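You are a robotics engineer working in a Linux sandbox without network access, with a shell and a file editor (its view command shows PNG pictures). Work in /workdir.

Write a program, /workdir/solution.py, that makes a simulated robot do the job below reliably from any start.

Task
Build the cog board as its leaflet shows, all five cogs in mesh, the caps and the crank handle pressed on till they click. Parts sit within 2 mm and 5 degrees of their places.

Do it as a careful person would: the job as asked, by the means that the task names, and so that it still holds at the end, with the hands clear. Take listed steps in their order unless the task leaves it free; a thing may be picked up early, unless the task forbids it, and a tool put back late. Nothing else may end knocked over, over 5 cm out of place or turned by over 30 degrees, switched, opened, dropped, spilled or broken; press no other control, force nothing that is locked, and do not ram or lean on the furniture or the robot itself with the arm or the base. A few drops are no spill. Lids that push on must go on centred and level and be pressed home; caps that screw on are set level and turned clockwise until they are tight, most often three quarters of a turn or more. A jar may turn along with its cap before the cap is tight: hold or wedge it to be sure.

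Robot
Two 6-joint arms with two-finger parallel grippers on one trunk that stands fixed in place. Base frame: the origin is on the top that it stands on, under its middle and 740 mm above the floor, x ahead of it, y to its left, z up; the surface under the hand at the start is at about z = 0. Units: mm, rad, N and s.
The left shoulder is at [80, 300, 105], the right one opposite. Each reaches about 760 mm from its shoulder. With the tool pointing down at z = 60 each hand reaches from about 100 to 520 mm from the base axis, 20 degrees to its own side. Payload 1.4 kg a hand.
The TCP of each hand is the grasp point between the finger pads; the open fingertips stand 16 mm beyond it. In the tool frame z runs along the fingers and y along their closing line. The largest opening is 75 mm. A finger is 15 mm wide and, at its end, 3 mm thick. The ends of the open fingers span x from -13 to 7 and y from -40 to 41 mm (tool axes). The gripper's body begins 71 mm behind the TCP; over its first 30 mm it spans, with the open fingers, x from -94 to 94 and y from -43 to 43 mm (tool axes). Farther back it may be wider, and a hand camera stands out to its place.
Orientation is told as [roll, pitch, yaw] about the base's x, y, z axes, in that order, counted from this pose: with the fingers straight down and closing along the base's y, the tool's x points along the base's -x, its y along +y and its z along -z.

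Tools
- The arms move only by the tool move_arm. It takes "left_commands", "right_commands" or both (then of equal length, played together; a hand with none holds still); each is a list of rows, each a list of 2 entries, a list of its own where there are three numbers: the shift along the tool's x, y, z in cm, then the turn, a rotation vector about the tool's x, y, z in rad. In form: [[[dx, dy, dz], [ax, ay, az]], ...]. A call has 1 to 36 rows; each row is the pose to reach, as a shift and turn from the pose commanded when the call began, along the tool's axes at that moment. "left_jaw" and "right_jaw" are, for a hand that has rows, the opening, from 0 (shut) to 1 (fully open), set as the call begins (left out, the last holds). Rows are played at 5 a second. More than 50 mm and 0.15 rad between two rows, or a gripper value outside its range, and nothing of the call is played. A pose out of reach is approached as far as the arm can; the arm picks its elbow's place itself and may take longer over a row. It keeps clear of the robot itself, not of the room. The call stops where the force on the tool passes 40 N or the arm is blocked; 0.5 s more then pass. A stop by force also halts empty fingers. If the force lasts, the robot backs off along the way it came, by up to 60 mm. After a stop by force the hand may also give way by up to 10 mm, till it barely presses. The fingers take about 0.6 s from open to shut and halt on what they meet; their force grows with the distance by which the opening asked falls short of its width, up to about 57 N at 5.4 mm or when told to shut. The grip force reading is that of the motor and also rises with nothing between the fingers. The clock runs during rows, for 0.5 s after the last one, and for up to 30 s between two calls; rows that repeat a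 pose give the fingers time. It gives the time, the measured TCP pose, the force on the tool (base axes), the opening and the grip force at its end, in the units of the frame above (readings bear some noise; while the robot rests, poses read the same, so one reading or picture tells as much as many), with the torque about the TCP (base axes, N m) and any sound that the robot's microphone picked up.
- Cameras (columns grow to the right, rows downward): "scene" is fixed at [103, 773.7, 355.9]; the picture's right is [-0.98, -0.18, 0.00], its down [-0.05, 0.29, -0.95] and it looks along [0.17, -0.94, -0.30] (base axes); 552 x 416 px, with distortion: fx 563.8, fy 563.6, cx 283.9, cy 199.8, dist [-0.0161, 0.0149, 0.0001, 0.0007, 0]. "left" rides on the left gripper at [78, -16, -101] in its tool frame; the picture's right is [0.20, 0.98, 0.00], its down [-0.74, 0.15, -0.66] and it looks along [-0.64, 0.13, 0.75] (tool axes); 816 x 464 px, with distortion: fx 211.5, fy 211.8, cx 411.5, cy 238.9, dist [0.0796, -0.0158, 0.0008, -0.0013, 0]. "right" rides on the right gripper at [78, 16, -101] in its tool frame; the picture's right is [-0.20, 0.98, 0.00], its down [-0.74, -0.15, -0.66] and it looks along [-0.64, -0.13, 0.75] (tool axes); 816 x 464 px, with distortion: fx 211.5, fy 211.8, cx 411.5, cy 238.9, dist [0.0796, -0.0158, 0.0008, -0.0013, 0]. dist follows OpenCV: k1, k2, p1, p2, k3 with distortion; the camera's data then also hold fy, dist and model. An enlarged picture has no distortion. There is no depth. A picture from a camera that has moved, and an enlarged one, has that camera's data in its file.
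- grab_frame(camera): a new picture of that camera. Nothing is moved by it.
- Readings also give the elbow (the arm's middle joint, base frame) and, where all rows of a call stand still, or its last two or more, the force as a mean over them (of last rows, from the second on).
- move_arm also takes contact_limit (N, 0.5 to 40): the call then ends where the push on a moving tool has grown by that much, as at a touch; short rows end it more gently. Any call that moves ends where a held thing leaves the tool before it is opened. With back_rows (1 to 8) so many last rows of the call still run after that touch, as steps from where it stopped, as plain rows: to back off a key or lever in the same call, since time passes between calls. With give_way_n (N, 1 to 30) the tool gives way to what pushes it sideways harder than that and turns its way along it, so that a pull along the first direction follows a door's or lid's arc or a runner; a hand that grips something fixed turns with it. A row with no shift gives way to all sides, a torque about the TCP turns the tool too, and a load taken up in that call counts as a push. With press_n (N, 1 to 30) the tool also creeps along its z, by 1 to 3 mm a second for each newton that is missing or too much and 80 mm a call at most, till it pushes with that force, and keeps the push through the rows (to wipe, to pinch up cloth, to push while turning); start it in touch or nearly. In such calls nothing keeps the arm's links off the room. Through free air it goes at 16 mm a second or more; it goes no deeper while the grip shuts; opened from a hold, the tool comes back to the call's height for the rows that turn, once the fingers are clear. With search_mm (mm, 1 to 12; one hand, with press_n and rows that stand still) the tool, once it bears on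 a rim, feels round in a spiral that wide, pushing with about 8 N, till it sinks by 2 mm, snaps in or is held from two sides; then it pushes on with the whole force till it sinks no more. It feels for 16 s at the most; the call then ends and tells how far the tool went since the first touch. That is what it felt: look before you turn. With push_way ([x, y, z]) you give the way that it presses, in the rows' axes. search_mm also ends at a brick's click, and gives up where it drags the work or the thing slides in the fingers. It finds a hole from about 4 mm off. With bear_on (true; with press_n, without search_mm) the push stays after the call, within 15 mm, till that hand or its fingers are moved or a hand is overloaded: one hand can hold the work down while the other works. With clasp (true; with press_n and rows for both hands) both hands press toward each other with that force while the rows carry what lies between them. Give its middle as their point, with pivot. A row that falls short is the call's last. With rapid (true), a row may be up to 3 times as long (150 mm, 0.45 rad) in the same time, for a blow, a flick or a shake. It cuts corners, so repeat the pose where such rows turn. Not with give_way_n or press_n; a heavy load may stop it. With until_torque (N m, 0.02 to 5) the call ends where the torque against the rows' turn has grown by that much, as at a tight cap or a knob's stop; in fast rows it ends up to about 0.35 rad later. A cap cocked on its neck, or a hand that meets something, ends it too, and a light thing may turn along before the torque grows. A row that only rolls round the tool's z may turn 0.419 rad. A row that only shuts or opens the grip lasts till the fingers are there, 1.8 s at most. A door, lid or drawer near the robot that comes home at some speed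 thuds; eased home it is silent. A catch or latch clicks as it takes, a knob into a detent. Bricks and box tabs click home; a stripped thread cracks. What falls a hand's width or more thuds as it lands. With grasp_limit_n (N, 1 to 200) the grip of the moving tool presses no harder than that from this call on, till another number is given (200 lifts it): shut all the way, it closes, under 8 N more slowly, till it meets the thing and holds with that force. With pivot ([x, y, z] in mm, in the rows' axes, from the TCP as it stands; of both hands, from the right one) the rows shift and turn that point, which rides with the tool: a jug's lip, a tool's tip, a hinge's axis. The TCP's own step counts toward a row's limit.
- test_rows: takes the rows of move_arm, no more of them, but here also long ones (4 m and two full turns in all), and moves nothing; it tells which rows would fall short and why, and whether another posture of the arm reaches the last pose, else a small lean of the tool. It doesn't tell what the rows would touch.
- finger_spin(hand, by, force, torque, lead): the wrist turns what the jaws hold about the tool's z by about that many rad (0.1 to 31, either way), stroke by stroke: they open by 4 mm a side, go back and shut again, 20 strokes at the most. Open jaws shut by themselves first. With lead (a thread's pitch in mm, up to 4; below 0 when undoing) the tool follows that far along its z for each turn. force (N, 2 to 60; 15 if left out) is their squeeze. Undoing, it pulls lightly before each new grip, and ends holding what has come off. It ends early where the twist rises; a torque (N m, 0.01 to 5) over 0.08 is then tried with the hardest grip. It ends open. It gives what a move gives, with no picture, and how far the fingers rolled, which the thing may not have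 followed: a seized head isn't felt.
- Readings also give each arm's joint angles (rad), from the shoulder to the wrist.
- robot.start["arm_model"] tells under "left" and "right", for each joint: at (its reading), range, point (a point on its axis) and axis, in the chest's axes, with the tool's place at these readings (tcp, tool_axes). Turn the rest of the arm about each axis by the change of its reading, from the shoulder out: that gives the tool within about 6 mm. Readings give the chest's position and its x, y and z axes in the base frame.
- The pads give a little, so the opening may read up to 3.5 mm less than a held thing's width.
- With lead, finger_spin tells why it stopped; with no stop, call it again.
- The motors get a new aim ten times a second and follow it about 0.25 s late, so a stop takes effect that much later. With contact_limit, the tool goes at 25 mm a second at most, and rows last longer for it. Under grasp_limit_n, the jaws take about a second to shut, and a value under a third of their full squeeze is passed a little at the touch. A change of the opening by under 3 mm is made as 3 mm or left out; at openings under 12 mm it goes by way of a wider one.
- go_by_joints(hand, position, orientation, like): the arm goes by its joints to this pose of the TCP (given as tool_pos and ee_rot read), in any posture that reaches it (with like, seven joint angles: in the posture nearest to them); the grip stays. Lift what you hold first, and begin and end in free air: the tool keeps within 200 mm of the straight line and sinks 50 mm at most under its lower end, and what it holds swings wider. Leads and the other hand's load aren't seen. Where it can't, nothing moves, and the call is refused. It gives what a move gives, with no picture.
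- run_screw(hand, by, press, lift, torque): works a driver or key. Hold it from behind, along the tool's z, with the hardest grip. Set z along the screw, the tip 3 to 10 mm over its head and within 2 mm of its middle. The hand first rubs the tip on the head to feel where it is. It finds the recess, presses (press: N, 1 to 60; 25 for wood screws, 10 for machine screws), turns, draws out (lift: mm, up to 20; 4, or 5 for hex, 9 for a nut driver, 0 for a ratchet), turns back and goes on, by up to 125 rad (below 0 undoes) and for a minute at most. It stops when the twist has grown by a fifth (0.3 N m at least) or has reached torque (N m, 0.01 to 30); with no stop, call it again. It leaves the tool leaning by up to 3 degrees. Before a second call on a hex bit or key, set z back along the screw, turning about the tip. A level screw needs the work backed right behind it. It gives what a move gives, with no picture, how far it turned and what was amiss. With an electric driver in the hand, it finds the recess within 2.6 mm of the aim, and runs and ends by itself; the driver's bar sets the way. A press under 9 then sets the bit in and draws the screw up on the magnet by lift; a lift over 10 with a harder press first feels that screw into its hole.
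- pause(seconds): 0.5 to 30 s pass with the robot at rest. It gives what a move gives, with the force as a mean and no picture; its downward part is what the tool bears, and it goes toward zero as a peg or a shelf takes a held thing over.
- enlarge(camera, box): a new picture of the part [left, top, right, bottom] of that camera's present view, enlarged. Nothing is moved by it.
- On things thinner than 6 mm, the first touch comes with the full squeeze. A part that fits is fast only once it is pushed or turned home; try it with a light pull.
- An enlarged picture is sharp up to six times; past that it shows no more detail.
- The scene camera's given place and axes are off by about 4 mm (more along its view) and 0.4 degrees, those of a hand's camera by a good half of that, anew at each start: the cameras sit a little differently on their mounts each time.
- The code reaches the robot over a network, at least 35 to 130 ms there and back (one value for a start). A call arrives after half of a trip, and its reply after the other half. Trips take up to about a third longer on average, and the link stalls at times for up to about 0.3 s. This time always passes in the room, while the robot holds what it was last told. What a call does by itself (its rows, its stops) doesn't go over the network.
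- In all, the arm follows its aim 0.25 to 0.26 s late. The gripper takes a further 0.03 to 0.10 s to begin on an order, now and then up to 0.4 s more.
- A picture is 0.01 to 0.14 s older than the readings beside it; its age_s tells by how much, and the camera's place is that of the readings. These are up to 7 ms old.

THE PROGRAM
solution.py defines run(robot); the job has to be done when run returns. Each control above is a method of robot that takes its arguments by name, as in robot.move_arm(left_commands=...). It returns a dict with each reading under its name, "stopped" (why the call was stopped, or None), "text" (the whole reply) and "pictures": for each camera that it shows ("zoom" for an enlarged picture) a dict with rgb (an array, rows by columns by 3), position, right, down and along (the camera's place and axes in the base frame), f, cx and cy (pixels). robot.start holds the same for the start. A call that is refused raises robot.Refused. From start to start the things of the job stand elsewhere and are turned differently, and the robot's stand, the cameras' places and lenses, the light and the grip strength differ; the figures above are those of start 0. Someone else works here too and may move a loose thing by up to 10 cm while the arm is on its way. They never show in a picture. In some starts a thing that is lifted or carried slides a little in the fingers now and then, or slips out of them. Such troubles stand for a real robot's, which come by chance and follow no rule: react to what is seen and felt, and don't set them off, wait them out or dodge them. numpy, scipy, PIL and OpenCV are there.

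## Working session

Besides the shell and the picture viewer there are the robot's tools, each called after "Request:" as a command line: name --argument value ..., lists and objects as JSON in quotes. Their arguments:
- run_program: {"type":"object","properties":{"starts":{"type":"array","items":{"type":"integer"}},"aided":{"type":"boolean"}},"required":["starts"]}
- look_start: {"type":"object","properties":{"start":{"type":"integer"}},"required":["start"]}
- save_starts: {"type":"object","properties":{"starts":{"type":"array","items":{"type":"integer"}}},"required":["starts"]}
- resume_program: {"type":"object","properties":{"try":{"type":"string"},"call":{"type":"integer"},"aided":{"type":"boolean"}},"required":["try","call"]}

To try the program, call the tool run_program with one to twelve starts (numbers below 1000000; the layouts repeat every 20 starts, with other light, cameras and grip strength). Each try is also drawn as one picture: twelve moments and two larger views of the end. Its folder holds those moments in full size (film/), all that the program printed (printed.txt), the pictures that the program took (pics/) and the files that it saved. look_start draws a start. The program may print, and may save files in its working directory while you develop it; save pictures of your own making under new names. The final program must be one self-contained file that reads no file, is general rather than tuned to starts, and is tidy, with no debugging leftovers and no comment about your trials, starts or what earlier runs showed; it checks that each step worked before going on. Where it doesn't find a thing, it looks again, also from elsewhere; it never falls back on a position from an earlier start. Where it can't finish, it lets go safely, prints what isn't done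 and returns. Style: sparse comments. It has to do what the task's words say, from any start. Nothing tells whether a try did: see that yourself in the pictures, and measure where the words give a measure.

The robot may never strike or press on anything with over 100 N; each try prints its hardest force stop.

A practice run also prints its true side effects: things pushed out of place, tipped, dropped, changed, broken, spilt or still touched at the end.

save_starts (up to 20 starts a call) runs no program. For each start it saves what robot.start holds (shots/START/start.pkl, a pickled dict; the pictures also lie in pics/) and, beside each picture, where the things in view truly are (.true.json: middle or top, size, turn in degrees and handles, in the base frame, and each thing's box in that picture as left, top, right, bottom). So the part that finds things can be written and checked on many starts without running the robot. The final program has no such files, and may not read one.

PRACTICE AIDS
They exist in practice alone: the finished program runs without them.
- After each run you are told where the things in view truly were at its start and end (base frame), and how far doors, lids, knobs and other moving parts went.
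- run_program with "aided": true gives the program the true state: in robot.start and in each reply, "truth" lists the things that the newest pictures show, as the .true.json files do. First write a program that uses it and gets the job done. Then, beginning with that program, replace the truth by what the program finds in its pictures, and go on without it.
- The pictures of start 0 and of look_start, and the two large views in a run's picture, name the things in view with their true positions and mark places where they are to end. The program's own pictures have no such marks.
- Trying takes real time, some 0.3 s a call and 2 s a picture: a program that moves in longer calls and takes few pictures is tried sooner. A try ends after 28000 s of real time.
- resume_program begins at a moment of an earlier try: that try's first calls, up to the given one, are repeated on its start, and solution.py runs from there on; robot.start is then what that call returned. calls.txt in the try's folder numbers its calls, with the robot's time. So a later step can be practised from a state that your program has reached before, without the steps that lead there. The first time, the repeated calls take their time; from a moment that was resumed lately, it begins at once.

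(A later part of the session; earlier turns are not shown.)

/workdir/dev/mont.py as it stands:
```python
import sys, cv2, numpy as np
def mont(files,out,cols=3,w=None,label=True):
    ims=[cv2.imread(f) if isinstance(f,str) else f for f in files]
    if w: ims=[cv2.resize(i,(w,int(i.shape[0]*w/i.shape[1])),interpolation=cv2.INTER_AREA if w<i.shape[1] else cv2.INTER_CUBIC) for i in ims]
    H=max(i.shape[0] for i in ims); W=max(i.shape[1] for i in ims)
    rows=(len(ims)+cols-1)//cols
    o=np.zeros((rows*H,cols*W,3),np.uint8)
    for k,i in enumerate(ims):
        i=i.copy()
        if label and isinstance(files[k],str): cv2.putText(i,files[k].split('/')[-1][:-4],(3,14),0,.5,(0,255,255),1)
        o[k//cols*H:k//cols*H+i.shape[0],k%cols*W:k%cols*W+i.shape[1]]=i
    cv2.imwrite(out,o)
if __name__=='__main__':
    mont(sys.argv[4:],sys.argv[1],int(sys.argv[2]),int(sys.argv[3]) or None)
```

```bash
cd /workdir; cat src/e_job.py
```

```text
# ---------------------------------------------------------------- the job

CLEAR = 88.0
TILTS = (0.0, 0.15, 0.3, 0.42, -0.2, -0.35, -0.5, -0.62)
MOST_SLANT, FALLEN = 0.7, 0.14
YAWS = np.arange(24) * PI / 12
STATIONS = (55, 0), (20, 0), (-15, 0)
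MORE_STATIONS = (35, -70), (-20, -70), (-60, 0), (-65, -70), (75, 0), (0, 70)
COG_TOLERANCE = [0.7, 0.7, 2, 0.015, 0.015, 0.02]
CAP_TOLERANCE = [0.35, 0.35, 1.5, 0.015, 0.015, 0.1]


def stance(kind, part, yaw, tilt):
    """The tool's pose when it holds a part that has this pose."""
    angle = slant(tool_pose([0, 0, 0], yaw, tilt), part)
    rise = kind.tips + (6.3 * np.cos(angle) + 6.4 * np.sin(angle) if angle < MOST_SLANT else 4)
    return tool_pose(apply(part, [0, 0, rise]), yaw, tilt) @ pose(-PADS)


def hand_points(width):
    """Points over the fingers, half open and shut on the part, the gripper's body and the camera."""
    points = []
    for solid in fingers(width) + fingers(width + 10):
        for upper, lower, n in zip(solid, solid[1:], (2, 5, 8)):
            points += [upper + (lower - upper) * (k + 1) / n for k in range(n)]
    points.append([(x, y, -71) for x in np.linspace(-94, 94, 13) for y in np.linspace(-43, 43, 7)])
    points.append([(x, y, -85) for x in (85, 105) for y in (-35, 0, 35)])
    return np.vstack(points)


class Job:
    def __init__(self, robot):
        self.robot = robot
        self.arms = [Arm(robot, "left"), Arm(robot, "right")]
        self.arms[0].mate, self.arms[1].mate = self.arms[::-1]
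        self.scene = Scene(robot, self.arms)
        self.hands = {kind: hand_points(kind.width) for kind in KINDS}
        self.parked = set()
        self.far = 0.0
        self.troubled, self.tried, self.failed = False, [], []

    # moving about

    def use(self, arm):
        self.park(arm.mate)
        self.parked.discard(arm)
        if not arm.synced:
            arm.sync()

    def station(self, arm, swing, turn=0):
        """Goes to a high viewpoint near the arm's base, arm and hand turned so many degrees toward the middle."""
        swing, turn = -arm.sign * np.radians([swing, turn])
        p = np.r_[arm.base[:2] + 205 * np.array([np.cos(swing), np.sin(swing)]), 140]
        arm.travel(tool_pose(p, swing + turn), self.height(arm), None if arm.load else 75)

    def park(self, arm):
        if arm not in self.parked:
            self.station(arm, -35)
            self.parked.add(arm)

    def height(self, arm):
        """Tool height at which the fingers and their load clear everything."""
        return CLEAR + (max(norm(arm.grasp[:3, 3]), TIP) if arm.load else TIP + 5)

    def hover(self, arm, T, jaw=None):
        self.use(arm)
        self.tried, height = [(arm, T)], self.height(arm)
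        arm.travel(arm.model(arm.above(arm.goal(T), height)), height, jaw)

    # looking round

    def overview(self, arm, swing, turn=0):
        scene = self.scene
        self.use(arm)
        self.station(arm, swing, turn)
        view = scene.wide(arm)
        scene.see_board(arm, [view])
        scene.overviews.append((arm, arm.joints, view, scene.covered(arm, view)))
        if scene.pegs is not None:
            scene.spot_things(*scene.overviews[-1])

    def look_round(self, found, stations, near=-1.0):
        """Takes overviews, the arm nearer to y = near first, till found() holds."""
        for arm in sorted(self.arms, key=lambda arm: abs(arm.base[1] - near)):
            for station in stations:
                if not found():
                    self.overview(arm, *station)
        return found()

    def study_board(self, arm, y, turn):
        """Looks at the board from over a point of its long axis; gives the views, if they show it."""
        scene = self.scene
        way = (apply(scene.board, [0, y, 0]) - arm.base) * [1, 1, 0]
        p = arm.base + way * np.clip(norm(way) - 10, 190, 390) / norm(way)
        self.use(arm)
        arm.travel(tool_pose([p[0], p[1], 125], bearing(way) + turn, 0.15), self.height(arm), 75)
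        wide = scene.wide(arm)
        if not scene.see_board(arm, [wide]):
            return []
        views = [wide, scene.zoom(arm, apply(scene.board, [0, y / 2, 30]), 95)]
        return views if scene.see_board(arm, views) else []

    def survey(self):
        scene, shots = self.scene, []
        for arm in self.arms:
            arm.sync()
            self.park(arm)
        for arm in self.arms:
            scene.calibrate(arm, scene.wide(arm))
            arm.grip(30)
            scene.calibrate(arm, scene.zoom(arm, arm.tool[:3, 3], 32))
            for station in STATIONS:
                self.overview(arm, *station)
        if not self.look_round(lambda: scene.board is not None, MORE_STATIONS):
            raise Setback("the board was not found")
        for turn in (0.3, -0.3):
            for arm in self.arms[::-1]:
                for end in (arm.sign, -arm.sign):
                    for view in self.study_board(arm, -60 * end, turn * end)[1:]:
                        shots.append((view, inv(arm.camera) @ scene.board,
                                      scene.covered(arm, view), scene.blockers(arm)))
            if shots and scene.measure_pegs(shots):
                break
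        else:
            raise Setback("the pegs were not found")
        for overview in scene.overviews:
            scene.spot_things(*overview)
        self.look_round(lambda: all(len(scene.best(kind)) == scene.wanted(kind) for kind in KINDS), MORE_STATIONS)
        self.far = max([t.pose[0, 3] for kind in KINDS for t in scene.best(kind)] + [scene.board[0, 3] + 100])
        note("things", " | ".join("%s %.2f %d %d" % (t.kind.colour[:3], t.belief, *t.pose[:2, 3]) for t in scene.things if t.belief > 0.55))  #dbg

    def choose(self, seat):
        """The loose part for a seat; caps go to the pegs in their order across the table."""
        scene, kind = self.scene, seat.kind
        if not scene.best(kind):
            scene.lost.add(kind)
        for stations in (STATIONS, MORE_STATIONS):
            self.look_round(lambda: scene.best(kind), stations, self.active().base[1])
        things = sorted(scene.best(kind) or scene.best(kind, 0.5), key=lambda t: t.pose[1, 3])
        if not things:
            raise Setback("no %s was found" % kind.name)
        across = [scene.place(s)[1, 3] for s in scene.seats if s.kind is kind and s.pose is None]
        rank = sum(y < scene.place(seat)[1, 3] for y in across)
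        return things[round(rank * (len(things) - 1) / max(len(across) - 1, 1))]

    def active(self):
        return min(self.arms, key=lambda arm: (arm.load is None, arm in self.parked))

    # planning

    def obstacles(self, but=None):
        """Upright cylinders (x, y, radius, top) round everything known."""
        scene = self.scene
        parts = [(t.kind, t.pose) for t in scene.things if t is not but and t.belief > 0.72 and scene.wanted(t.kind)]
        parts += [(seat.kind, scene.board @ seat.pose) for seat in scene.filled() if seat is not but]
        out = [(*apply(T, [x, 0, 0])[:2], r, T[2, 3] + top) for kind, T in parts for x, r, _, top in kind.bulk]
        out += [(*apply(scene.board, np.r_[peg, 0])[:2], 5, STUD_TOP + 3) for peg in scene.pegs]
        return np.array(out + [(0, 0, 55, 600)])

    def strain(self, arm, kind, T, part, obstacles, lift):
        """How awkward it is to hold the tool at T, on a part at that pose, and `lift` above; inf if impossible."""
        if norm(T[:2, 3] - arm.mate.base[:2]) < 180:
            return np.inf
        if abs(T[:3, 1] @ part[:3, 2]) > FALLEN or kind.teeth and slant(T, part) > MOST_SLANT:
            return np.inf
        cost = sum(1.5 * np.exp(-np.sum((between(F, T) / [80, 80, 80, 0.4, 0.4, 0.4]) ** 2))
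                   for user, F in self.failed if user is arm)
        for h in (lift, 0):
            q = inverse(arm.base, raised(T, h))
            if q is None:
                return np.inf
            room = np.minimum(q - arm.error[:6] - LOW, HIGH - q + arm.error[:6]).min()
            if room < 0.06 or q[2] < 0.55:
                return np.inf
            cost += 3 * max(0.25 - room, 0) + 1.5 * max(0.95 - q[2], 0)
        points = apply(T, self.hands[kind])
        distance = norm(obstacles[:, :2] - part[:2, 3], axis=1)
        pins = [(*apply(part, [x, 0, 0])[:2], r - 2, part[2, 3] + top - 1) for x, r, _, top in kind.bulk[2:]]
        near = np.vstack([obstacles[(distance > 4) & (distance < 200)], *pins])
        gaps = np.maximum(norm(points[:, None, :2] - near[:, :2], axis=2) - near[:, 2], points[:, 2:] - near[:, 3] + 1)
        local = apply(inv(self.scene.board), points)
        to_board = np.maximum((np.abs(local[:, :2]) - BOARD_HALF).max(1), local[:, 2] - BOARD_TOP + 3)
        gap = min(gaps.min(initial=99), to_board.min(), points[np.abs(self.hands[kind][:, 0]) > 20, 2].min() - 9)
        if gap < 2:
            return np.inf
        wrist = forward(arm.base, q, True)[1][3]
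        ahead = max(points[:, 0].max(), apply(wrist, [0, 0, 74])[0] + 70 * abs(np.cos(q[0])), wrist[0, 3] + 45)
        bulges = apply(T, [(100, -28 * arm.sign, -68), (-25, 0, -40)]) - arm.base
        crowding = ([70, 135] - np.hypot(norm(bulges[:, :2], axis=1), np.maximum(bulges[:, 2] + 16, 0))).max()
        return (cost + 0.25 * q[5] ** 2 + 0.25 * max(7 - gap, 0) + max(ahead - self.far - 60, 0) / 12
                + max(crowding, 0) / 10 + 2.5 * lean(T @ pose(R=DOWN)) ** 2 + norm(T[:2, 3] - arm.base[:2]) / 500)

    def grips(self, arm, kind, part, tilt, obstacles, lift, shift=0.0):
        if norm(part[:2, 3] - arm.base[:2]) > 560:
            return np.full(len(YAWS), np.inf)
        poses = [stance(kind, part, yaw + shift, tilt) for yaw in YAWS]
        costs = np.array([self.strain(arm, kind, T, part, obstacles, lift) for T in poses])
        return costs + ([12 * slant(T, part) for T in poses] if lean(part) > FALLEN else 3 * max(-tilt, 0))

    def routes(self, thing, seat=None):
        """(cost, arm, yaw, tilt) of the ways to take a thing so that the same grip can put it into a seat."""
        kind, obstacles, fallen = thing.kind, self.obstacles(thing), lean(thing.pose) > FALLEN
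        out = []
        for arm in self.arms:
            for tilt in TILTS + ((0.6,) if fallen else ()):
                costs = self.grips(arm, kind, thing.pose, tilt, obstacles, 30)
                if seat and not fallen and np.isfinite(costs).any():
                    goal = self.scene.place(seat)
                    put = self.grips(arm, kind, goal, tilt, obstacles, seat.lift, heading(goal) - heading(thing.pose))
                    easiest = (np.maximum(put, np.roll(put, 1)) if kind.teeth else put).min()
                    costs = costs + (np.minimum(put, easiest + 6) if seat.exact else easiest)
                out += [(cost, arm, yaw, tilt) for cost, yaw in zip(costs, YAWS) if np.isfinite(cost)]
        return sorted(out, key=lambda route: route[0])

    def first_route(self, thing, routes, goal=None):
        """The best route that keeps clear of the robot itself, with room to spare if there is any."""
        for spare in (14, 8):
            for route in routes:
                _, arm, yaw, tilt = route
                T = stance(thing.kind, thing.pose, yaw, tilt)
                if arm.can_reach(T, spare) and (goal is None or arm.can_reach(goal @ inv(thing.pose) @ T, spare + 4)):
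                    return route
        return None

    def best_turn(self, arm, goal, seat=None):
        """The cost and pose of the goal turned about its axis so that the load goes there most easily."""
        kind, obstacles = arm.load, self.obstacles()
        lift, exact = (seat.lift, seat.exact) if seat else (30, False)
        turns = [goal @ spin(2 * PI * k / (kind.teeth or 36)) for k in range(kind.teeth or 36)]
        costs = [self.strain(arm, kind, T @ inv(arm.grasp), T, obstacles, lift) + 6 * (exact and k > 0)
                 for k, T in enumerate(turns)]
        for k in np.argsort(costs):
            if np.isinf(costs[k]) or arm.can_reach(turns[k] @ inv(arm.grasp), 8):
                return costs[k], turns[k]
        return np.inf, goal

    def free_spot(self, arm, seat):
        """A pose on bare ground for the load, from where some arm can take it on to the seat."""
        scene, kind, obstacles = self.scene, arm.load, self.obstacles()
        spots = np.mgrid[90:420:20, -280:281:20, 2:3].reshape(3, -1).T.astype(float)
        room = kind.radius + 22
        ok = (norm(spots[:, None, :2] - obstacles[:, :2], axis=2) - obstacles[:, 2]).min(1) > room + 8
        ok &= (np.abs(apply(inv(scene.board), spots)[:, :2]) - BOARD_HALF).max(1) > room
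        disc = np.vstack([ring(r, 0, n=40) for r in np.linspace(2, kind.radius + 12, 14)])
        bare = np.zeros(len(spots), bool)
        for looker, joints, view, covered in scene.overviews:
            u = view.pixels(apply(inv(looker.model(joints) @ looker.mount), spots[:, None] + disc))
            smooth = view.slope(0.8) < 0.045
            bare |= (view.inside(u, 2) & (pick(view.valid & (1 - covered) & smooth, u) > 0)).all(1)
        spots = spots[ok & bare]
        users = self.arms if seat else [arm]
        worst = np.max([np.abs(norm(spots[:, :2] - user.base[:2], axis=1) - 300) for user in users], 0)
        options = []
        for p in spots[np.argsort(worst)][:36:3]:
            cost, T = self.best_turn(arm, pose(p))
            if seat and np.isfinite(cost):
                cost += min((route[0] for route in self.routes(Thing(kind, T, 0), seat)), default=np.inf)
            if np.isfinite(cost):
                options.append((cost, T))
        if not options:
            raise Setback("there is no free place for the %s" % kind.name)
        return min(options, key=lambda option: option[0])[1]

    # handling

    def fetch(self, thing, seat):
        """Picks a thing up, if possible with a grip that can also put it into its seat."""
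        scene, kind = self.scene, thing.kind
        for _ in range(4):
            direct = [route for route in self.routes(thing, seat) if route[0] < 12]
            route = (seat.exact and self.first_route(thing, direct[:30], scene.place(seat))
                     or self.first_route(thing, direct) or self.first_route(thing, self.routes(thing)))
            if route is None:
                scene.things.remove(thing)
                raise Setback("the %s is out of reach" % kind.name)
            _, arm, yaw, tilt = route
            note("route", kind.name, "%.1f" % route[0], arm.side, "%.0f" % np.degrees(yaw), tilt, thing.pose[:3, 3])  #dbg
            before = thing.pose
            self.hover(arm, stance(kind, before, yaw, tilt), kind.width + 14)
            if not scene.see_thing(arm, thing):
                raise Setback("the %s is not where it was" % kind.name)
            moved = between(before, thing.pose)
            same = norm(moved[:2]) < 12 and lean(inv(before) @ thing.pose) < 0.2
            T = stance(kind, thing.pose, yaw, tilt)
            free = np.isfinite(self.strain(arm, kind, T, thing.pose, self.obstacles(thing), 30))
            if free and same and not (seat.exact and abs(moved[5]) > 0.15) and arm.can_reach(T, 5):
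                return self.take(arm, thing, yaw, tilt)
        raise Setback("the %s keeps moving" % kind.name)

    def take(self, arm, thing, yaw, tilt):
        scene, kind = self.scene, thing.kind
        T = stance(kind, thing.pose, yaw, tilt)
        arm.travel(raised(T, 5), T[2, 3] + kind.height - kind.tips + 12)
        view = scene.zoom(arm, apply(thing.pose, [0, 0, kind.height / 2]), max(kind.radius, kind.height / 2) + 10)
        sway = 0.04 if lean(thing.pose) > FALLEN else 0.01
        fit, P = scene.measure(arm, [view], kind, thing.pose, [1.5, 1.5, 1.5, sway, sway, 0.03], [3.5, 2, 1.2, 0.7])
        if fit.quality < 0.55:
            raise Setback("the %s is not between the fingers" % kind.name)
        thing.pose = P
        T = stance(kind, P, yaw, tilt)
        arm.line(T)
        arm.settle(arm.goal(T), PADS, [0.9, 0.9, 1.0, 0.02, 0.02, 0.1])
        grasp = inv(arm.tool) @ P
        arm.grip(0)
        note("grip", kind.name, arm.width, grasp[:3, 3])  #dbg
        if not arm.holds(kind):
            raise Setback("the grip on the %s failed" % kind.name)
        scene.things.remove(thing)
        arm.load, arm.grasp, arm.doubts = kind, squared(grasp), 0
        if slant(arm.tool, P) > MOST_SLANT:
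            # It will be stood up as far as the ground allows, and drop onto its base from there.
            arm.grasp, arm.doubts = squared(grasp, 0.85 if kind is HANDLE else 0.55), 2

    def lower(self, arm, level, turn=0.0):
        """Moves the load straight down to a height, as far as it goes freely."""
        T = raised(spin(heading(arm.held) + turn, arm.held[:3, 3]), level - arm.held[2, 3]) @ inv(arm.grasp)
        arm.follow(arm.path(arm.joints, arm.goal(T), 4), free=False)
        note("lower", "%.1f %.2f" % (level, turn), (inv(self.scene.board) @ arm.held)[:3, 3], "lean %.1f" % np.degrees(lean(arm.held)), arm.force)  #dbg

    def withdraw(self, arm, room=10):
        """Eases off, opens if there is a load, and rises clear."""
        kind, arm.load = arm.load, None
        arm.play([(arm.aim + arm.q) / 2, arm.q])
        if kind:
            arm.grip(kind.width + room)
        arm.travel(arm.model(arm.above(arm.joints, max(self.height(arm), arm.tool[2, 3] + 25))), arm.tool[2, 3] + 25)
        if not arm.synced:
            arm.sync()

    def set_down(self, arm, seat=None):
        """Leaves the load on bare ground, from where it can go on to the seat if one is given."""
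        scene, kind = self.scene, arm.load
        self.overview(arm, 40)
        T = self.free_spot(arm, seat)
        note("spot", T[:3, 3])  #dbg
        arm.travel(raised(T, 15) @ inv(arm.grasp), self.height(arm))
        if not arm.doubts:
            scene.see_load(arm, [scene.zoom(arm, apply(arm.held, [0, 0, 12]), kind.radius + 25)])
        arm.line(raised(T, 8) @ inv(arm.grasp))
        self.lower(arm, -3)
        scene.things.append(Thing(kind, spin(heading(arm.held), T[:3, 3]), 1))
        self.withdraw(arm, 24)

    # putting on

    def sight(self, arm, seat):
        """Measures the board, the load, and the cog that the load has to match."""
        scene, kind = self.scene, seat.kind
        target = apply(scene.place(seat), [0, 0, seat.depth])
        load = apply(arm.held, [0, 0, 8]) if arm.load else target
        radius = norm(load - target) / 2 + (kind.radius + 22 if kind.teeth else 45 if kind is HANDLE else 26)
        views = [scene.wide(arm), scene.zoom(arm, (load + target) / 2, radius)]
        if arm.load and not scene.see_load(arm, views[1:]):
            raise Setback("the %s cannot be made out in the fingers" % kind.name)
        if not scene.see_board(arm, views):
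            raise Setback("the board is not in sight")
        if kind is HANDLE or kind.teeth and seat.peg:
            scene.see_seat(arm, views, scene.seats[max(seat.peg - 1, 0)])

    def line_up(self, arm, seat, target, tolerance):
        """Brings the load, or else the fingertips, down to where the tool pose target() has them."""
        for _ in range(3):
            before = target()
            self.hover(arm, before)
            self.sight(arm, seat)
            if apart(before, target()) < 15:
                break
        for attempt in range(5):
            point = arm.grasp[:3, 3] if arm.load else np.array([0, 0, TIP])
            goal = arm.goal(target())
            ready = arm.model(goal - np.eye(6)[1] * 12 / norm(target()[:2, 3] - arm.base[:2]))
            miss = apply(arm.tool, point) - apply(ready, point)
            note("miss", miss)  #dbg
            if norm(miss) < 5 + attempt:
                arm.settle(goal, point, tolerance, later=[1])
                note("settled", apply(inv(self.scene.board) @ arm.tool, point), "peg", self.scene.goal(seat)[:2, 3])  #dbg
                arm.dip(goal)
                note("engaged", apply(inv(self.scene.board) @ arm.tool, point))  #dbg
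                self.scene.tracker.loosen_board(1, 0.005)
                return
            arm.travel(ready, min(arm.tool[2, 3], ready[2, 3] + 22))
            self.sight(arm, seat)
        raise Setback("the %s could not be lined up" % seat.name)

    def put_on(self, arm, seat):
        scene, kind = self.scene, seat.kind
        chosen = heading(inv(scene.board) @ self.best_turn(arm, scene.place(seat), seat)[1])

        def target():
            turn = chosen - heading(scene.goal(seat))
            turn -= wrap(turn, 2 * PI / kind.teeth) if kind.teeth else 0
            return scene.place(seat) @ spin(turn, [0, 0, seat.depth - 2.5]) @ inv(arm.grasp)

        arm.snapped = False
        self.line_up(arm, seat, target, COG_TOLERANCE if kind.teeth else CAP_TOLERANCE)
        if kind.teeth:
            self.slide_down(arm, seat)
        else:
            self.lower(arm, seat.level + 1)
            self.press(arm, (6, 10))
            if not arm.snapped and arm.held[2, 3] > seat.level + 5:
                raise Setback("the %s missed its pin" % seat.name)
            self.press(arm, (13, 16, 19, 22, 25))
        seat.pose = spin(heading(inv(scene.board) @ arm.held), scene.goal(seat)[:3, 3])
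        seat.done = arm.snapped and not kind.teeth
        self.withdraw(arm)
        if kind.teeth:
            views = [scene.wide(arm), scene.zoom(arm, apply(scene.place(seat), [0, 0, 12]), kind.radius + 25)]
            seat.done = scene.see_board(arm, views) and scene.see_seat(arm, views, seat)

    def slide_down(self, arm, seat):
        """Lowers a cog along its peg, rocking it if its teeth land on those of its neighbour."""
        rocks = [-0.26, 0.2, -0.14, 0.07]
        stalls = 0
        while arm.held[2, 3] > seat.level + 0.8:
            z = arm.held[2, 3]
            turn = rocks.pop() if stalls > 1 else 0.0
            self.lower(arm, max(z - 9, seat.level - 2.5), turn)
            stalls = stalls + 1 if z - arm.held[2, 3] < 0.7 else 0
            if stalls and z < seat.level + 5:
                return
            if stalls > 1 and not (rocks and z < seat.level + DISC + 5):
                raise Setback("the %s does not go down its peg" % seat.name)

    def press(self, arm, forces):
        """Pushes harder and harder till a snap is heard."""
        for force in forces:
            if arm.snapped or not arm.synced:
                return
            try:
                arm.push(force)
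            except Setback as trouble:
                print(trouble)
            note("press", force, (inv(self.scene.board) @ (arm.held if arm.load else arm.tool))[:3, 3], arm.force, _extra(arm.text))  #dbg

    def push_home(self, seat):
        """Presses a cap or the handle that is not yet home with the shut fingertips."""
        scene, kind = self.scene, seat.kind

        def tips(yaw, tilt):
            return tool_pose(apply(scene.place(seat), [0, 0, kind.height]), yaw, tilt) @ pose([0, 0, -TIP])

        obstacles = self.obstacles(seat)
        cost, arm, yaw, tilt = min(
            ((self.strain(arm, kind, tips(yaw, tilt), scene.place(seat), obstacles, 25) + 3 * abs(tilt), arm, yaw, tilt)
             for arm in self.arms for yaw in YAWS for tilt in (0, 0.15, -0.2)), key=lambda option: option[0])
        if np.isinf(cost):
            raise Setback("the %s is out of reach" % seat.name)
        self.hover(arm, tips(yaw, tilt), 0)
        arm.snapped = False
        self.line_up(arm, seat, lambda: tips(yaw, tilt), [0.6, 0.6, 2, 0.02, 0.02, 0.1])
        self.press(arm, (5, 10, 15, 19, 23, 27, 30, 33, 36, 39, 42))
        seat.done = arm.snapped
        self.withdraw(arm)

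    def inspect(self, seat):
        """Looks again at a cog that did not seem to sit right; if it does not, it counts as loose."""
        scene = self.scene
        for arm in sorted(self.arms, key=lambda arm: apart(scene.place(seat), pose(arm.base))):
            views = self.study_board(arm, scene.pegs[seat.peg, 1], 0)
            seat.done = bool(views) and scene.see_seat(arm, views, seat)
            if seat.done:
                return
        scene.things.append(Thing(seat.kind, scene.board @ seat.pose, 0.8))
        seat.pose = None

    # the whole job

    def advance(self, seat):
        """Takes the next step toward having a seat filled."""
        arm = self.active()
        if seat.pose is not None:
            (self.inspect if seat.kind.teeth else self.push_home)(seat)
        elif arm.load is None:
            self.fetch(self.choose(seat), seat)
        elif arm.doubts > 1 or self.best_turn(arm, self.scene.place(seat), seat)[0] > 15:
            self.set_down(arm, seat)
        else:
            self.put_on(arm, seat)

    def recover(self, arm):
        """Brings an arm back into free air and finds out whether it still holds its load."""
        if arm.load:
            arm.grip(0)
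            if not arm.holds(arm.load):
                print("the %s has slipped out" % arm.load.name)
                arm.load = None
        if not arm.load:
            arm.grip(max(arm.width + 5, 34))
        arm.back_off()
        self.station(arm, np.clip(-arm.sign * np.degrees(arm.q[0]), -55, 70))

    def persist(self, step, done, setbacks):
        """Repeats a step till done() holds, or too much has gone wrong."""
        for _ in range(3 * setbacks):
            if done() or not setbacks:
                break
            try:
                for arm in self.arms:
                    if self.troubled and arm not in self.parked:
                        self.recover(arm)
                self.troubled = False
                step()
            except (Setback, self.robot.Refused, np.linalg.LinAlgError) as trouble:
                print(trouble)
                note("SETBACK", trouble)  #dbg
                self.troubled, setbacks = True, setbacks - 1
                self.tried, self.failed = [], self.failed + self.tried
        return done()

    def let_go(self):
        arm = self.active()
        if arm.load:
            self.set_down(arm)
        for arm in self.arms:
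            self.park(arm)

    def build(self):
        scene = self.scene
        if self.persist(self.survey, lambda: self.far > 0, 3):
            for seat in scene.seats:
                note("=====", seat.name)  #dbg
                if not self.persist(lambda: self.advance(seat), lambda: seat.done, 8):
                    break
        self.persist(self.let_go, lambda: len(self.parked) == 2, 4)
        return [seat.name for seat in scene.seats if not seat.done]


def run(robot):
    missing = Job(robot).build()
    print("Not done: " + ", ".join(missing) if missing else "The cog board is built.")
```

```bash
cd /workdir; cp -r src dev/src_020; ls runs | tail -8; for s in 105; do d=$(ls -d runs/020*start$s*); grep -n "TESTDROP cap" $d/log.txt; awk '/TESTDROP cap/{f=1} f' $d/log.txt | cut -c1-190 | grep -v "board" | head -70; done
```

```text
019_start69
019_start70
020_start100
020_start101
020_start102
020_start103
020_start104
020_start105
225:[263 342s] TESTDROP cap over the red cog [259.38 154.45 100.  ] 1.20
[263 342s] TESTDROP cap over the red cog [259.38 154.45 100.  ] 1.20
[265 344s] SETBACK test drop
[270 354s] route cap 1.6 left 30 0.15 [311.37 236.42   2.  ]
[273 359s] measure cap 0.96 [137] [309.7  238.82   4.53] lean 0.2 [0.06 0.25 0.52]
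[275 362s] measure cap 0.94 [180] [310.28 238.52   4.02] lean 0.1 [0.06 0.07 0.31]
[277 364s] grip cap 18.70 [ 2.46  0.15 19.13]
[280 370s] load cap 0.91 [75] surprise 0.3 [-0.37 -0.06 -0.09 -0.02 -0.    0.12] [0.08 0.09 0.42]
[280 370s] miss [-0.69 -0.09 24.24]
[283 372s] load cap 0.94 [97] surprise 0.3 [ 0.06 -0.03 -0.18  0.01 -0.16  0.13] [0.07 0.08 0.36]
[283 372s] miss [ 0.48 -1.8  -1.36]
[284 373s] settled [-8.92 89.84 63.17] peg [-9.13 90.97]
[285 375s] dipped 2.2 [-2.4  2.2  0.1]
[286 376s] dipped 2.2 [-1.9  0.7  1.4]
[287 377s] dipped -6.1 [-1.2  0.8  0.6]
[287 377s] engaged [-9.57 91.46 52.67]
[288 378s] lower 49.3 0.00 [-10.26  91.42  49.51] lean 0.3 [ 1.4 -3.4  1.5]
[289 380s] press 6 [-10.32  91.52  49.13] [0.1 0.3 4.5] []
[290 381s] press 10 [-10.24  91.7   48.32] [0.8 0.7 7.2] []
[291 382s] REPLY None ['heard: snap'] 18.70
[291 382s] press 13 [-10.21  91.75  47.23] [-0.3  1.7  9.7] ['heard: snap']
[294 386s] ===== cap over the yellow cog
[295 386s] route cap 2.0 left 30 0.30 [280.18 259.25   2.  ]
[298 391s] measure cap 0.63 [148] [280.96 258.98   4.05] lean 0.4 [0.08 0.33 0.63]
[298 391s] measure cap 0.67 [159] [270.43 258.93  29.03] lean 97.3 [0.08 1.07 2.18]
[298 391s] measure cap 0.78 [151] [273.73 255.02  15.05] lean 103.4 [0.1  0.28 0.62]
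[298 391s] measure cap 0.97 [152] [285.77 259.21  13.83] lean 89.7 [0.1  0.37 0.57]
[298 391s] measure cap 0.97 [152] [285.74 259.2   13.89] lean 89.8 [0.1  0.34 0.54]
[299 391s] route cap 13.1 left 15 0.60 [285.77 259.21  13.83]
[302 394s] measure cap 0.85 [178] [279.26 256.36   7.03] lean 0.4 [0.07 0.27 0.43]
[302 394s] measure cap 0.94 [178] [272.84 254.31  13.86] lean 91.9 [0.07 0.23 0.39]
[302 394s] measure cap 0.94 [178] [272.84 254.3   13.87] lean 92.0 [0.07 0.23 0.39]
[302 394s] measure cap 0.97 [178] [284.94 258.25  13.4 ] lean 89.5 [0.07 0.24 0.33]
[302 394s] measure cap 0.96 [178] [284.89 258.24  13.43] lean 89.4 [0.07 0.24 0.34]
[305 397s] measure cap 0.22 [178] [286.18 259.7   13.79] lean 88.1 [0.17 0.18 0.92]
[305 397s] SETBACK the cap is not between the fingers
[310 404s] route cap 14.5 left 15 0.60 [284.94 258.25  13.4 ]
[313 408s] measure cap 0.84 [168] [283.74 258.58   7.48] lean 0.6 [0.07 0.28 0.48]
[313 408s] measure cap 0.96 [169] [277.45 256.56  14.12] lean 91.3 [0.07 0.22 0.39]
[313 408s] measure cap 0.96 [169] [277.42 256.53  14.16] lean 91.3 [0.07 0.22 0.4 ]
[313 408s] measure cap 0.95 [169] [289.52 260.31  13.8 ] lean 89.6 [0.08 0.23 0.35]
[313 408s] measure cap 0.95 [169] [289.49 260.3   13.8 ] lean 89.5 [0.08 0.23 0.35]
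[313 408s] route cap 16.0 left 15 -0.35 [277.45 256.56  14.12]
[316 412s] measure cap 0.46 [114] [282.3  258.43   4.58] lean 0.1 [0.1  0.36 1.23]
[316 412s] measure cap 0.62 [120] [273.99 255.9   15.61] lean 93.3 [0.15 0.24 1.18]
[316 412s] measure cap 0.60 [120] [273.92 255.89  15.84] lean 93.2 [0.16 0.46 2.19]
[316 412s] measure cap 0.96 [120] [288.71 260.42  15.05] lean 88.9 [0.1  0.27 0.94]
[316 412s] measure cap 0.96 [120] [288.72 260.42  14.94] lean 88.8 [0.09 0.27 0.96]
[317 412s] route cap 14.4 left 15 0.60 [288.71 260.42  15.05]
[320 416s] measure cap 0.82 [176] [283.99 258.26   7.28] lean 0.4 [0.07 0.27 0.45]
[320 416s] measure cap 0.97 [176] [277.6  256.25  14.05] lean 91.8 [0.07 0.22 0.38]
[320 416s] measure cap 0.97 [176] [277.61 256.24  14.04] lean 91.7 [0.07 0.22 0.39]
[320 416s] measure cap 0.96 [176] [289.72 260.01  13.61] lean 89.4 [0.07 0.23 0.33]
[320 416s] measure cap 0.97 [176] [289.7  260.01  13.63] lean 89.5 [0.07 0.23 0.33]
[320 416s] route cap 16.1 left 15 -0.35 [277.6  256.25  14.05]
[323 420s] measure cap 0.50 [114] [282.18 258.18   4.98] lean 0.2 [0.1  0.36 1.2 ]
[323 420s] measure cap 0.62 [120] [273.88 255.67  15.91] lean 93.1 [0.15 0.53 2.49]
[323 420s] measure cap 0.62 [120] [273.96 255.64  15.68] lean 93.3 [0.15 0.41 1.93]
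[323 420s] measure cap 0.96 [120] [288.75 260.17  14.75] lean 88.6 [0.1  0.27 0.9 ]
[323 420s] measure cap 0.96 [120] [288.74 260.16  14.83] lean 88.7 [0.09 0.27 0.93]
[323 420s] SETBACK the cap keeps moving
[328 426s] route cap 14.4 left 15 0.60 [288.75 260.17  14.75]
[331 428s] measure cap 0.83 [176] [283.67 258.4    7.19] lean 0.4 [0.07 0.26 0.44]
[331 428s] measure cap 0.97 [176] [277.3  256.39  13.94] lean 91.7 [0.07 0.23 0.4 ]
[331 428s] measure cap 0.97 [176] [277.32 256.39  13.92] lean 91.7 [0.07 0.22 0.39]
[331 428s] measure cap 0.97 [177] [289.44 260.17  13.46] lean 89.3 [0.07 0.23 0.33]
[331 428s] measure cap 0.97 [177] [289.44 260.17  13.46] lean 89.2 [0.07 0.23 0.33]
[334 432s] measure cap 0.96 [177] [293.55 259.07  13.43] lean 89.3 [0.07 0.08 0.53]
[348 444s] grip cap 18.40 [ 5.64  3.4  14.84]
[350 448s] SETBACK there is no free place for the cap
[356 455s] SETBACK there is no free place for the cap
```

```bash
cd /workdir; cat dev/lib.py dev/replay.py dev/ed.py
```

```text
import sys,pickle,glob,time,json
sys.path.insert(0,'/workdir/dev')
exec(compile(''.join(open(f).read() for f in sorted(glob.glob('/workdir/src/[a-z]_*.py'))),'/workdir/dev/all.py','exec'))
open('/workdir/dev/all.py','w').write(''.join(open(f).read() for f in sorted(glob.glob('/workdir/src/[a-z]_*.py'))))
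_D["save"]=False
from mont import mont
np.set_printoptions(precision=2,suppress=True,linewidth=220)
def draw(v,items,k=1,blockers=()):
    im=cv2.resize(np.clip(v.image,0,255).astype(np.uint8),None,fx=k,fy=k,interpolation=cv2.INTER_CUBIC)
    for mesh,T in items:
        P,u,n=mesh.outline(v,T); u=u[~hidden(apply(T,P),blockers,1)]
        for p in u: cv2.circle(im,tuple(np.round(((p+.5)*k-.5)*16).astype(int)),12,(0,255,255),-1,cv2.LINE_AA,4)
    return im[...,::-1].copy()
class Run:
    def __init__(s,d):
        d=glob.glob('/workdir/runs/%s*'%d)[0]; s.d=d; s.name=d.split('/')[-1]
        s.start,s.calls=pickle.load(open(d+'/rec.pkl','rb')); s.fits=pickle.load(open(d+'/fits.pkl','rb'))
        s.gain={k:white_balance(s.start['pictures'][k]) for k in ('left','right')}
    def pic(s,src):
        p=s.calls[src[0]][2]['pictures'][src[1]]; return {**p,'rgb':cv2.imdecode(p['png'],1)}
    def view(s,src): return View(s.pic(src),s.gain[src[2]])
    def layers(s,f):
        out=[]
        for m,c in zip(f['meshes'],f['colours']):
            M=Mesh.__new__(Mesh); M.__dict__=m; out.append((M,c))
        return out
    def refit(s,f,layers=None,**kw):
        views=[s.view(v) for v in f['views']]
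        return views,Fit(views,layers or s.layers(f),f['prior'],f['cov'],f['blockers'],f['reaches'],**{**f['kw'],**kw})
def resid(v,layers,T,blockers,k=2,crop=True,margin=0.6):
    im=cv2.resize(np.clip(v.image,0,255).astype(np.uint8),None,fx=k,fy=k,interpolation=cv2.INTER_CUBIC)[...,::-1].copy()
    U=[]
    for mesh,colour in layers:
        P,u,n=mesh.outline(v,T); X=apply(T,P); free=~hidden(X,blockers,margin); u,n,X=u[free],n[free],X[free]
        if not len(u): continue
        U.append(u)
        off,ok=v.edges(u,n,max(1.5,0.7*v.f/np.median(X[:,2])),colour,True)
        for p,m,o,good,x in zip(u,n,off,ok,X):
            c=(0,0,255) if not good else (0,255,0) if abs(o)*x[2]/v.f<0.3+0.6*x[2]/v.f else (0,255,255)
            cv2.circle(im,tuple(np.round(((p+(m*o if good else 0)+.5)*k-.5)*16).astype(int)),16,c,-1,cv2.LINE_AA,4)
    if crop and U:
        U=np.vstack(U); a=np.maximum((U.min(0)-15)*k,0).astype(int); b=((U.max(0)+15)*k).astype(int); im=im[a[1]:b[1],a[0]:b[0]]
    return im
"""replay RUN [solution]: re-runs a solution against the recorded replies; outputs into /tmp/rp"""
import sys, os, pickle, cv2, copy, glob
run=os.path.abspath(sys.argv[1]); sol=sys.argv[2] if len(sys.argv)>2 else run+'/solution.py'
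src=open(sol).read()
if 'dbg' in sys.argv: src=src[:src.index('import pickle as _pk')]+open('/workdir/src/z_debug.py').read()
start,calls=pickle.load(open(run+'/rec.pkl','rb'))
class Done(BaseException): pass
class Fake:
    Refused=ValueError
    def __init__(s): s.start=start; s.k=0
    def __getattr__(s,name):
        def call(**kw):
            if s.k>=len(calls): raise Done('end')
            n,k,out=calls[s.k]
            if n!=name: raise Done('diverged at %d: %s vs %s'%(s.k+1,n,name))
            s.k+=1; out=dict(out)
            out['pictures']={c:{**p,'rgb':cv2.imdecode(p['png'],1)} for c,p in out['pictures'].items()}
            return out
        return call
os.makedirs('/tmp/rp',exist_ok=True); os.chdir('/tmp/rp')
for f in glob.glob('*'): os.remove(f)
g={}; exec(compile(src,sol,'exec'),g)
try: g['run'](Fake())
except Done as e: print(e)
def sub(f,a,b,n=1):
    f='/workdir/src/'+{'a':'a_geom','b':'b_vision','c':'c_arm','d':'d_eyes','e':'e_job','z':'z_debug'}[f]+'.py'
    s=open(f).read(); assert a in s,(f,a); assert n==0 or s.count(a)==1,('many',a); open(f,'w').write(s.replace(a,b))
def between_(f,a,b,new):
    f='/workdir/src/'+{'a':'a_geom','b':'b_vision','c':'c_arm','d':'d_eyes','e':'e_job','z':'z_debug'}[f]+'.py'
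    s=open(f).read(); assert s.count(a)==1,('count',s.count(a),a); i=s.index(a); j=s.index(b,i+len(a)) if b else len(s); open(f,'w').write(s[:i]+new+s[j:])
```

```bash
cd /workdir; d=runs/020_start105; ls $d/d3[0-3]* | tr '\n' ' '; python3 dev/mont.py dev/m.png 3 520 $(ls $d/d298_* | tail -1) $(ls $d/d302_* | tail -1) $(ls $d/d305_*) $(ls $d/d316_* | tail -1) $(ls $d/d334_*) $d/film/$(ls $d/film | tail -1)
```

```text
runs/020_start105/d302_73_white.jpg runs/020_start105/d302_74_white.jpg runs/020_start105/d302_75_white.jpg runs/020_start105/d302_76_white.jpg runs/020_start105/d302_77_white.jpg runs/020_start105/d305_78_white.jpg runs/020_start105/d313_79_white.jpg runs/020_start105/d313_80_white.jpg runs/020_start105/d313_81_white.jpg runs/020_start105/d313_82_white.jpg runs/020_start105/d313_83_white.jpg runs/020_start105/d316_84_white.jpg runs/020_start105/d316_85_white.jpg runs/020_start105/d316_86_white.jpg runs/020_start105/d316_87_white.jpg runs/020_start105/d316_88_white.jpg runs/020_start105/d320_89_white.jpg runs/020_start105/d320_90_white.jpg runs/020_start105/d320_91_white.jpg runs/020_start105/d320_92_white.jpg runs/020_start105/d320_93_white.jpg runs/020_start105/d323_94_white.jpg runs/020_start105/d323_95_white.jpg runs/020_start105/d323_96_white.jpg runs/020_start105/d323_97_white.jpg runs/020_start105/d323_98_white.jpg runs/020_start105/d331_00_white.jpg runs/020_start105/d331_01_white.jpg runs/020_start105/d331_02_white.jpg runs/020_start105/d331_03_white.jpg runs/020_start105/d331_99_white.jpg runs/020_start105/d334_04_white.jpg 
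```

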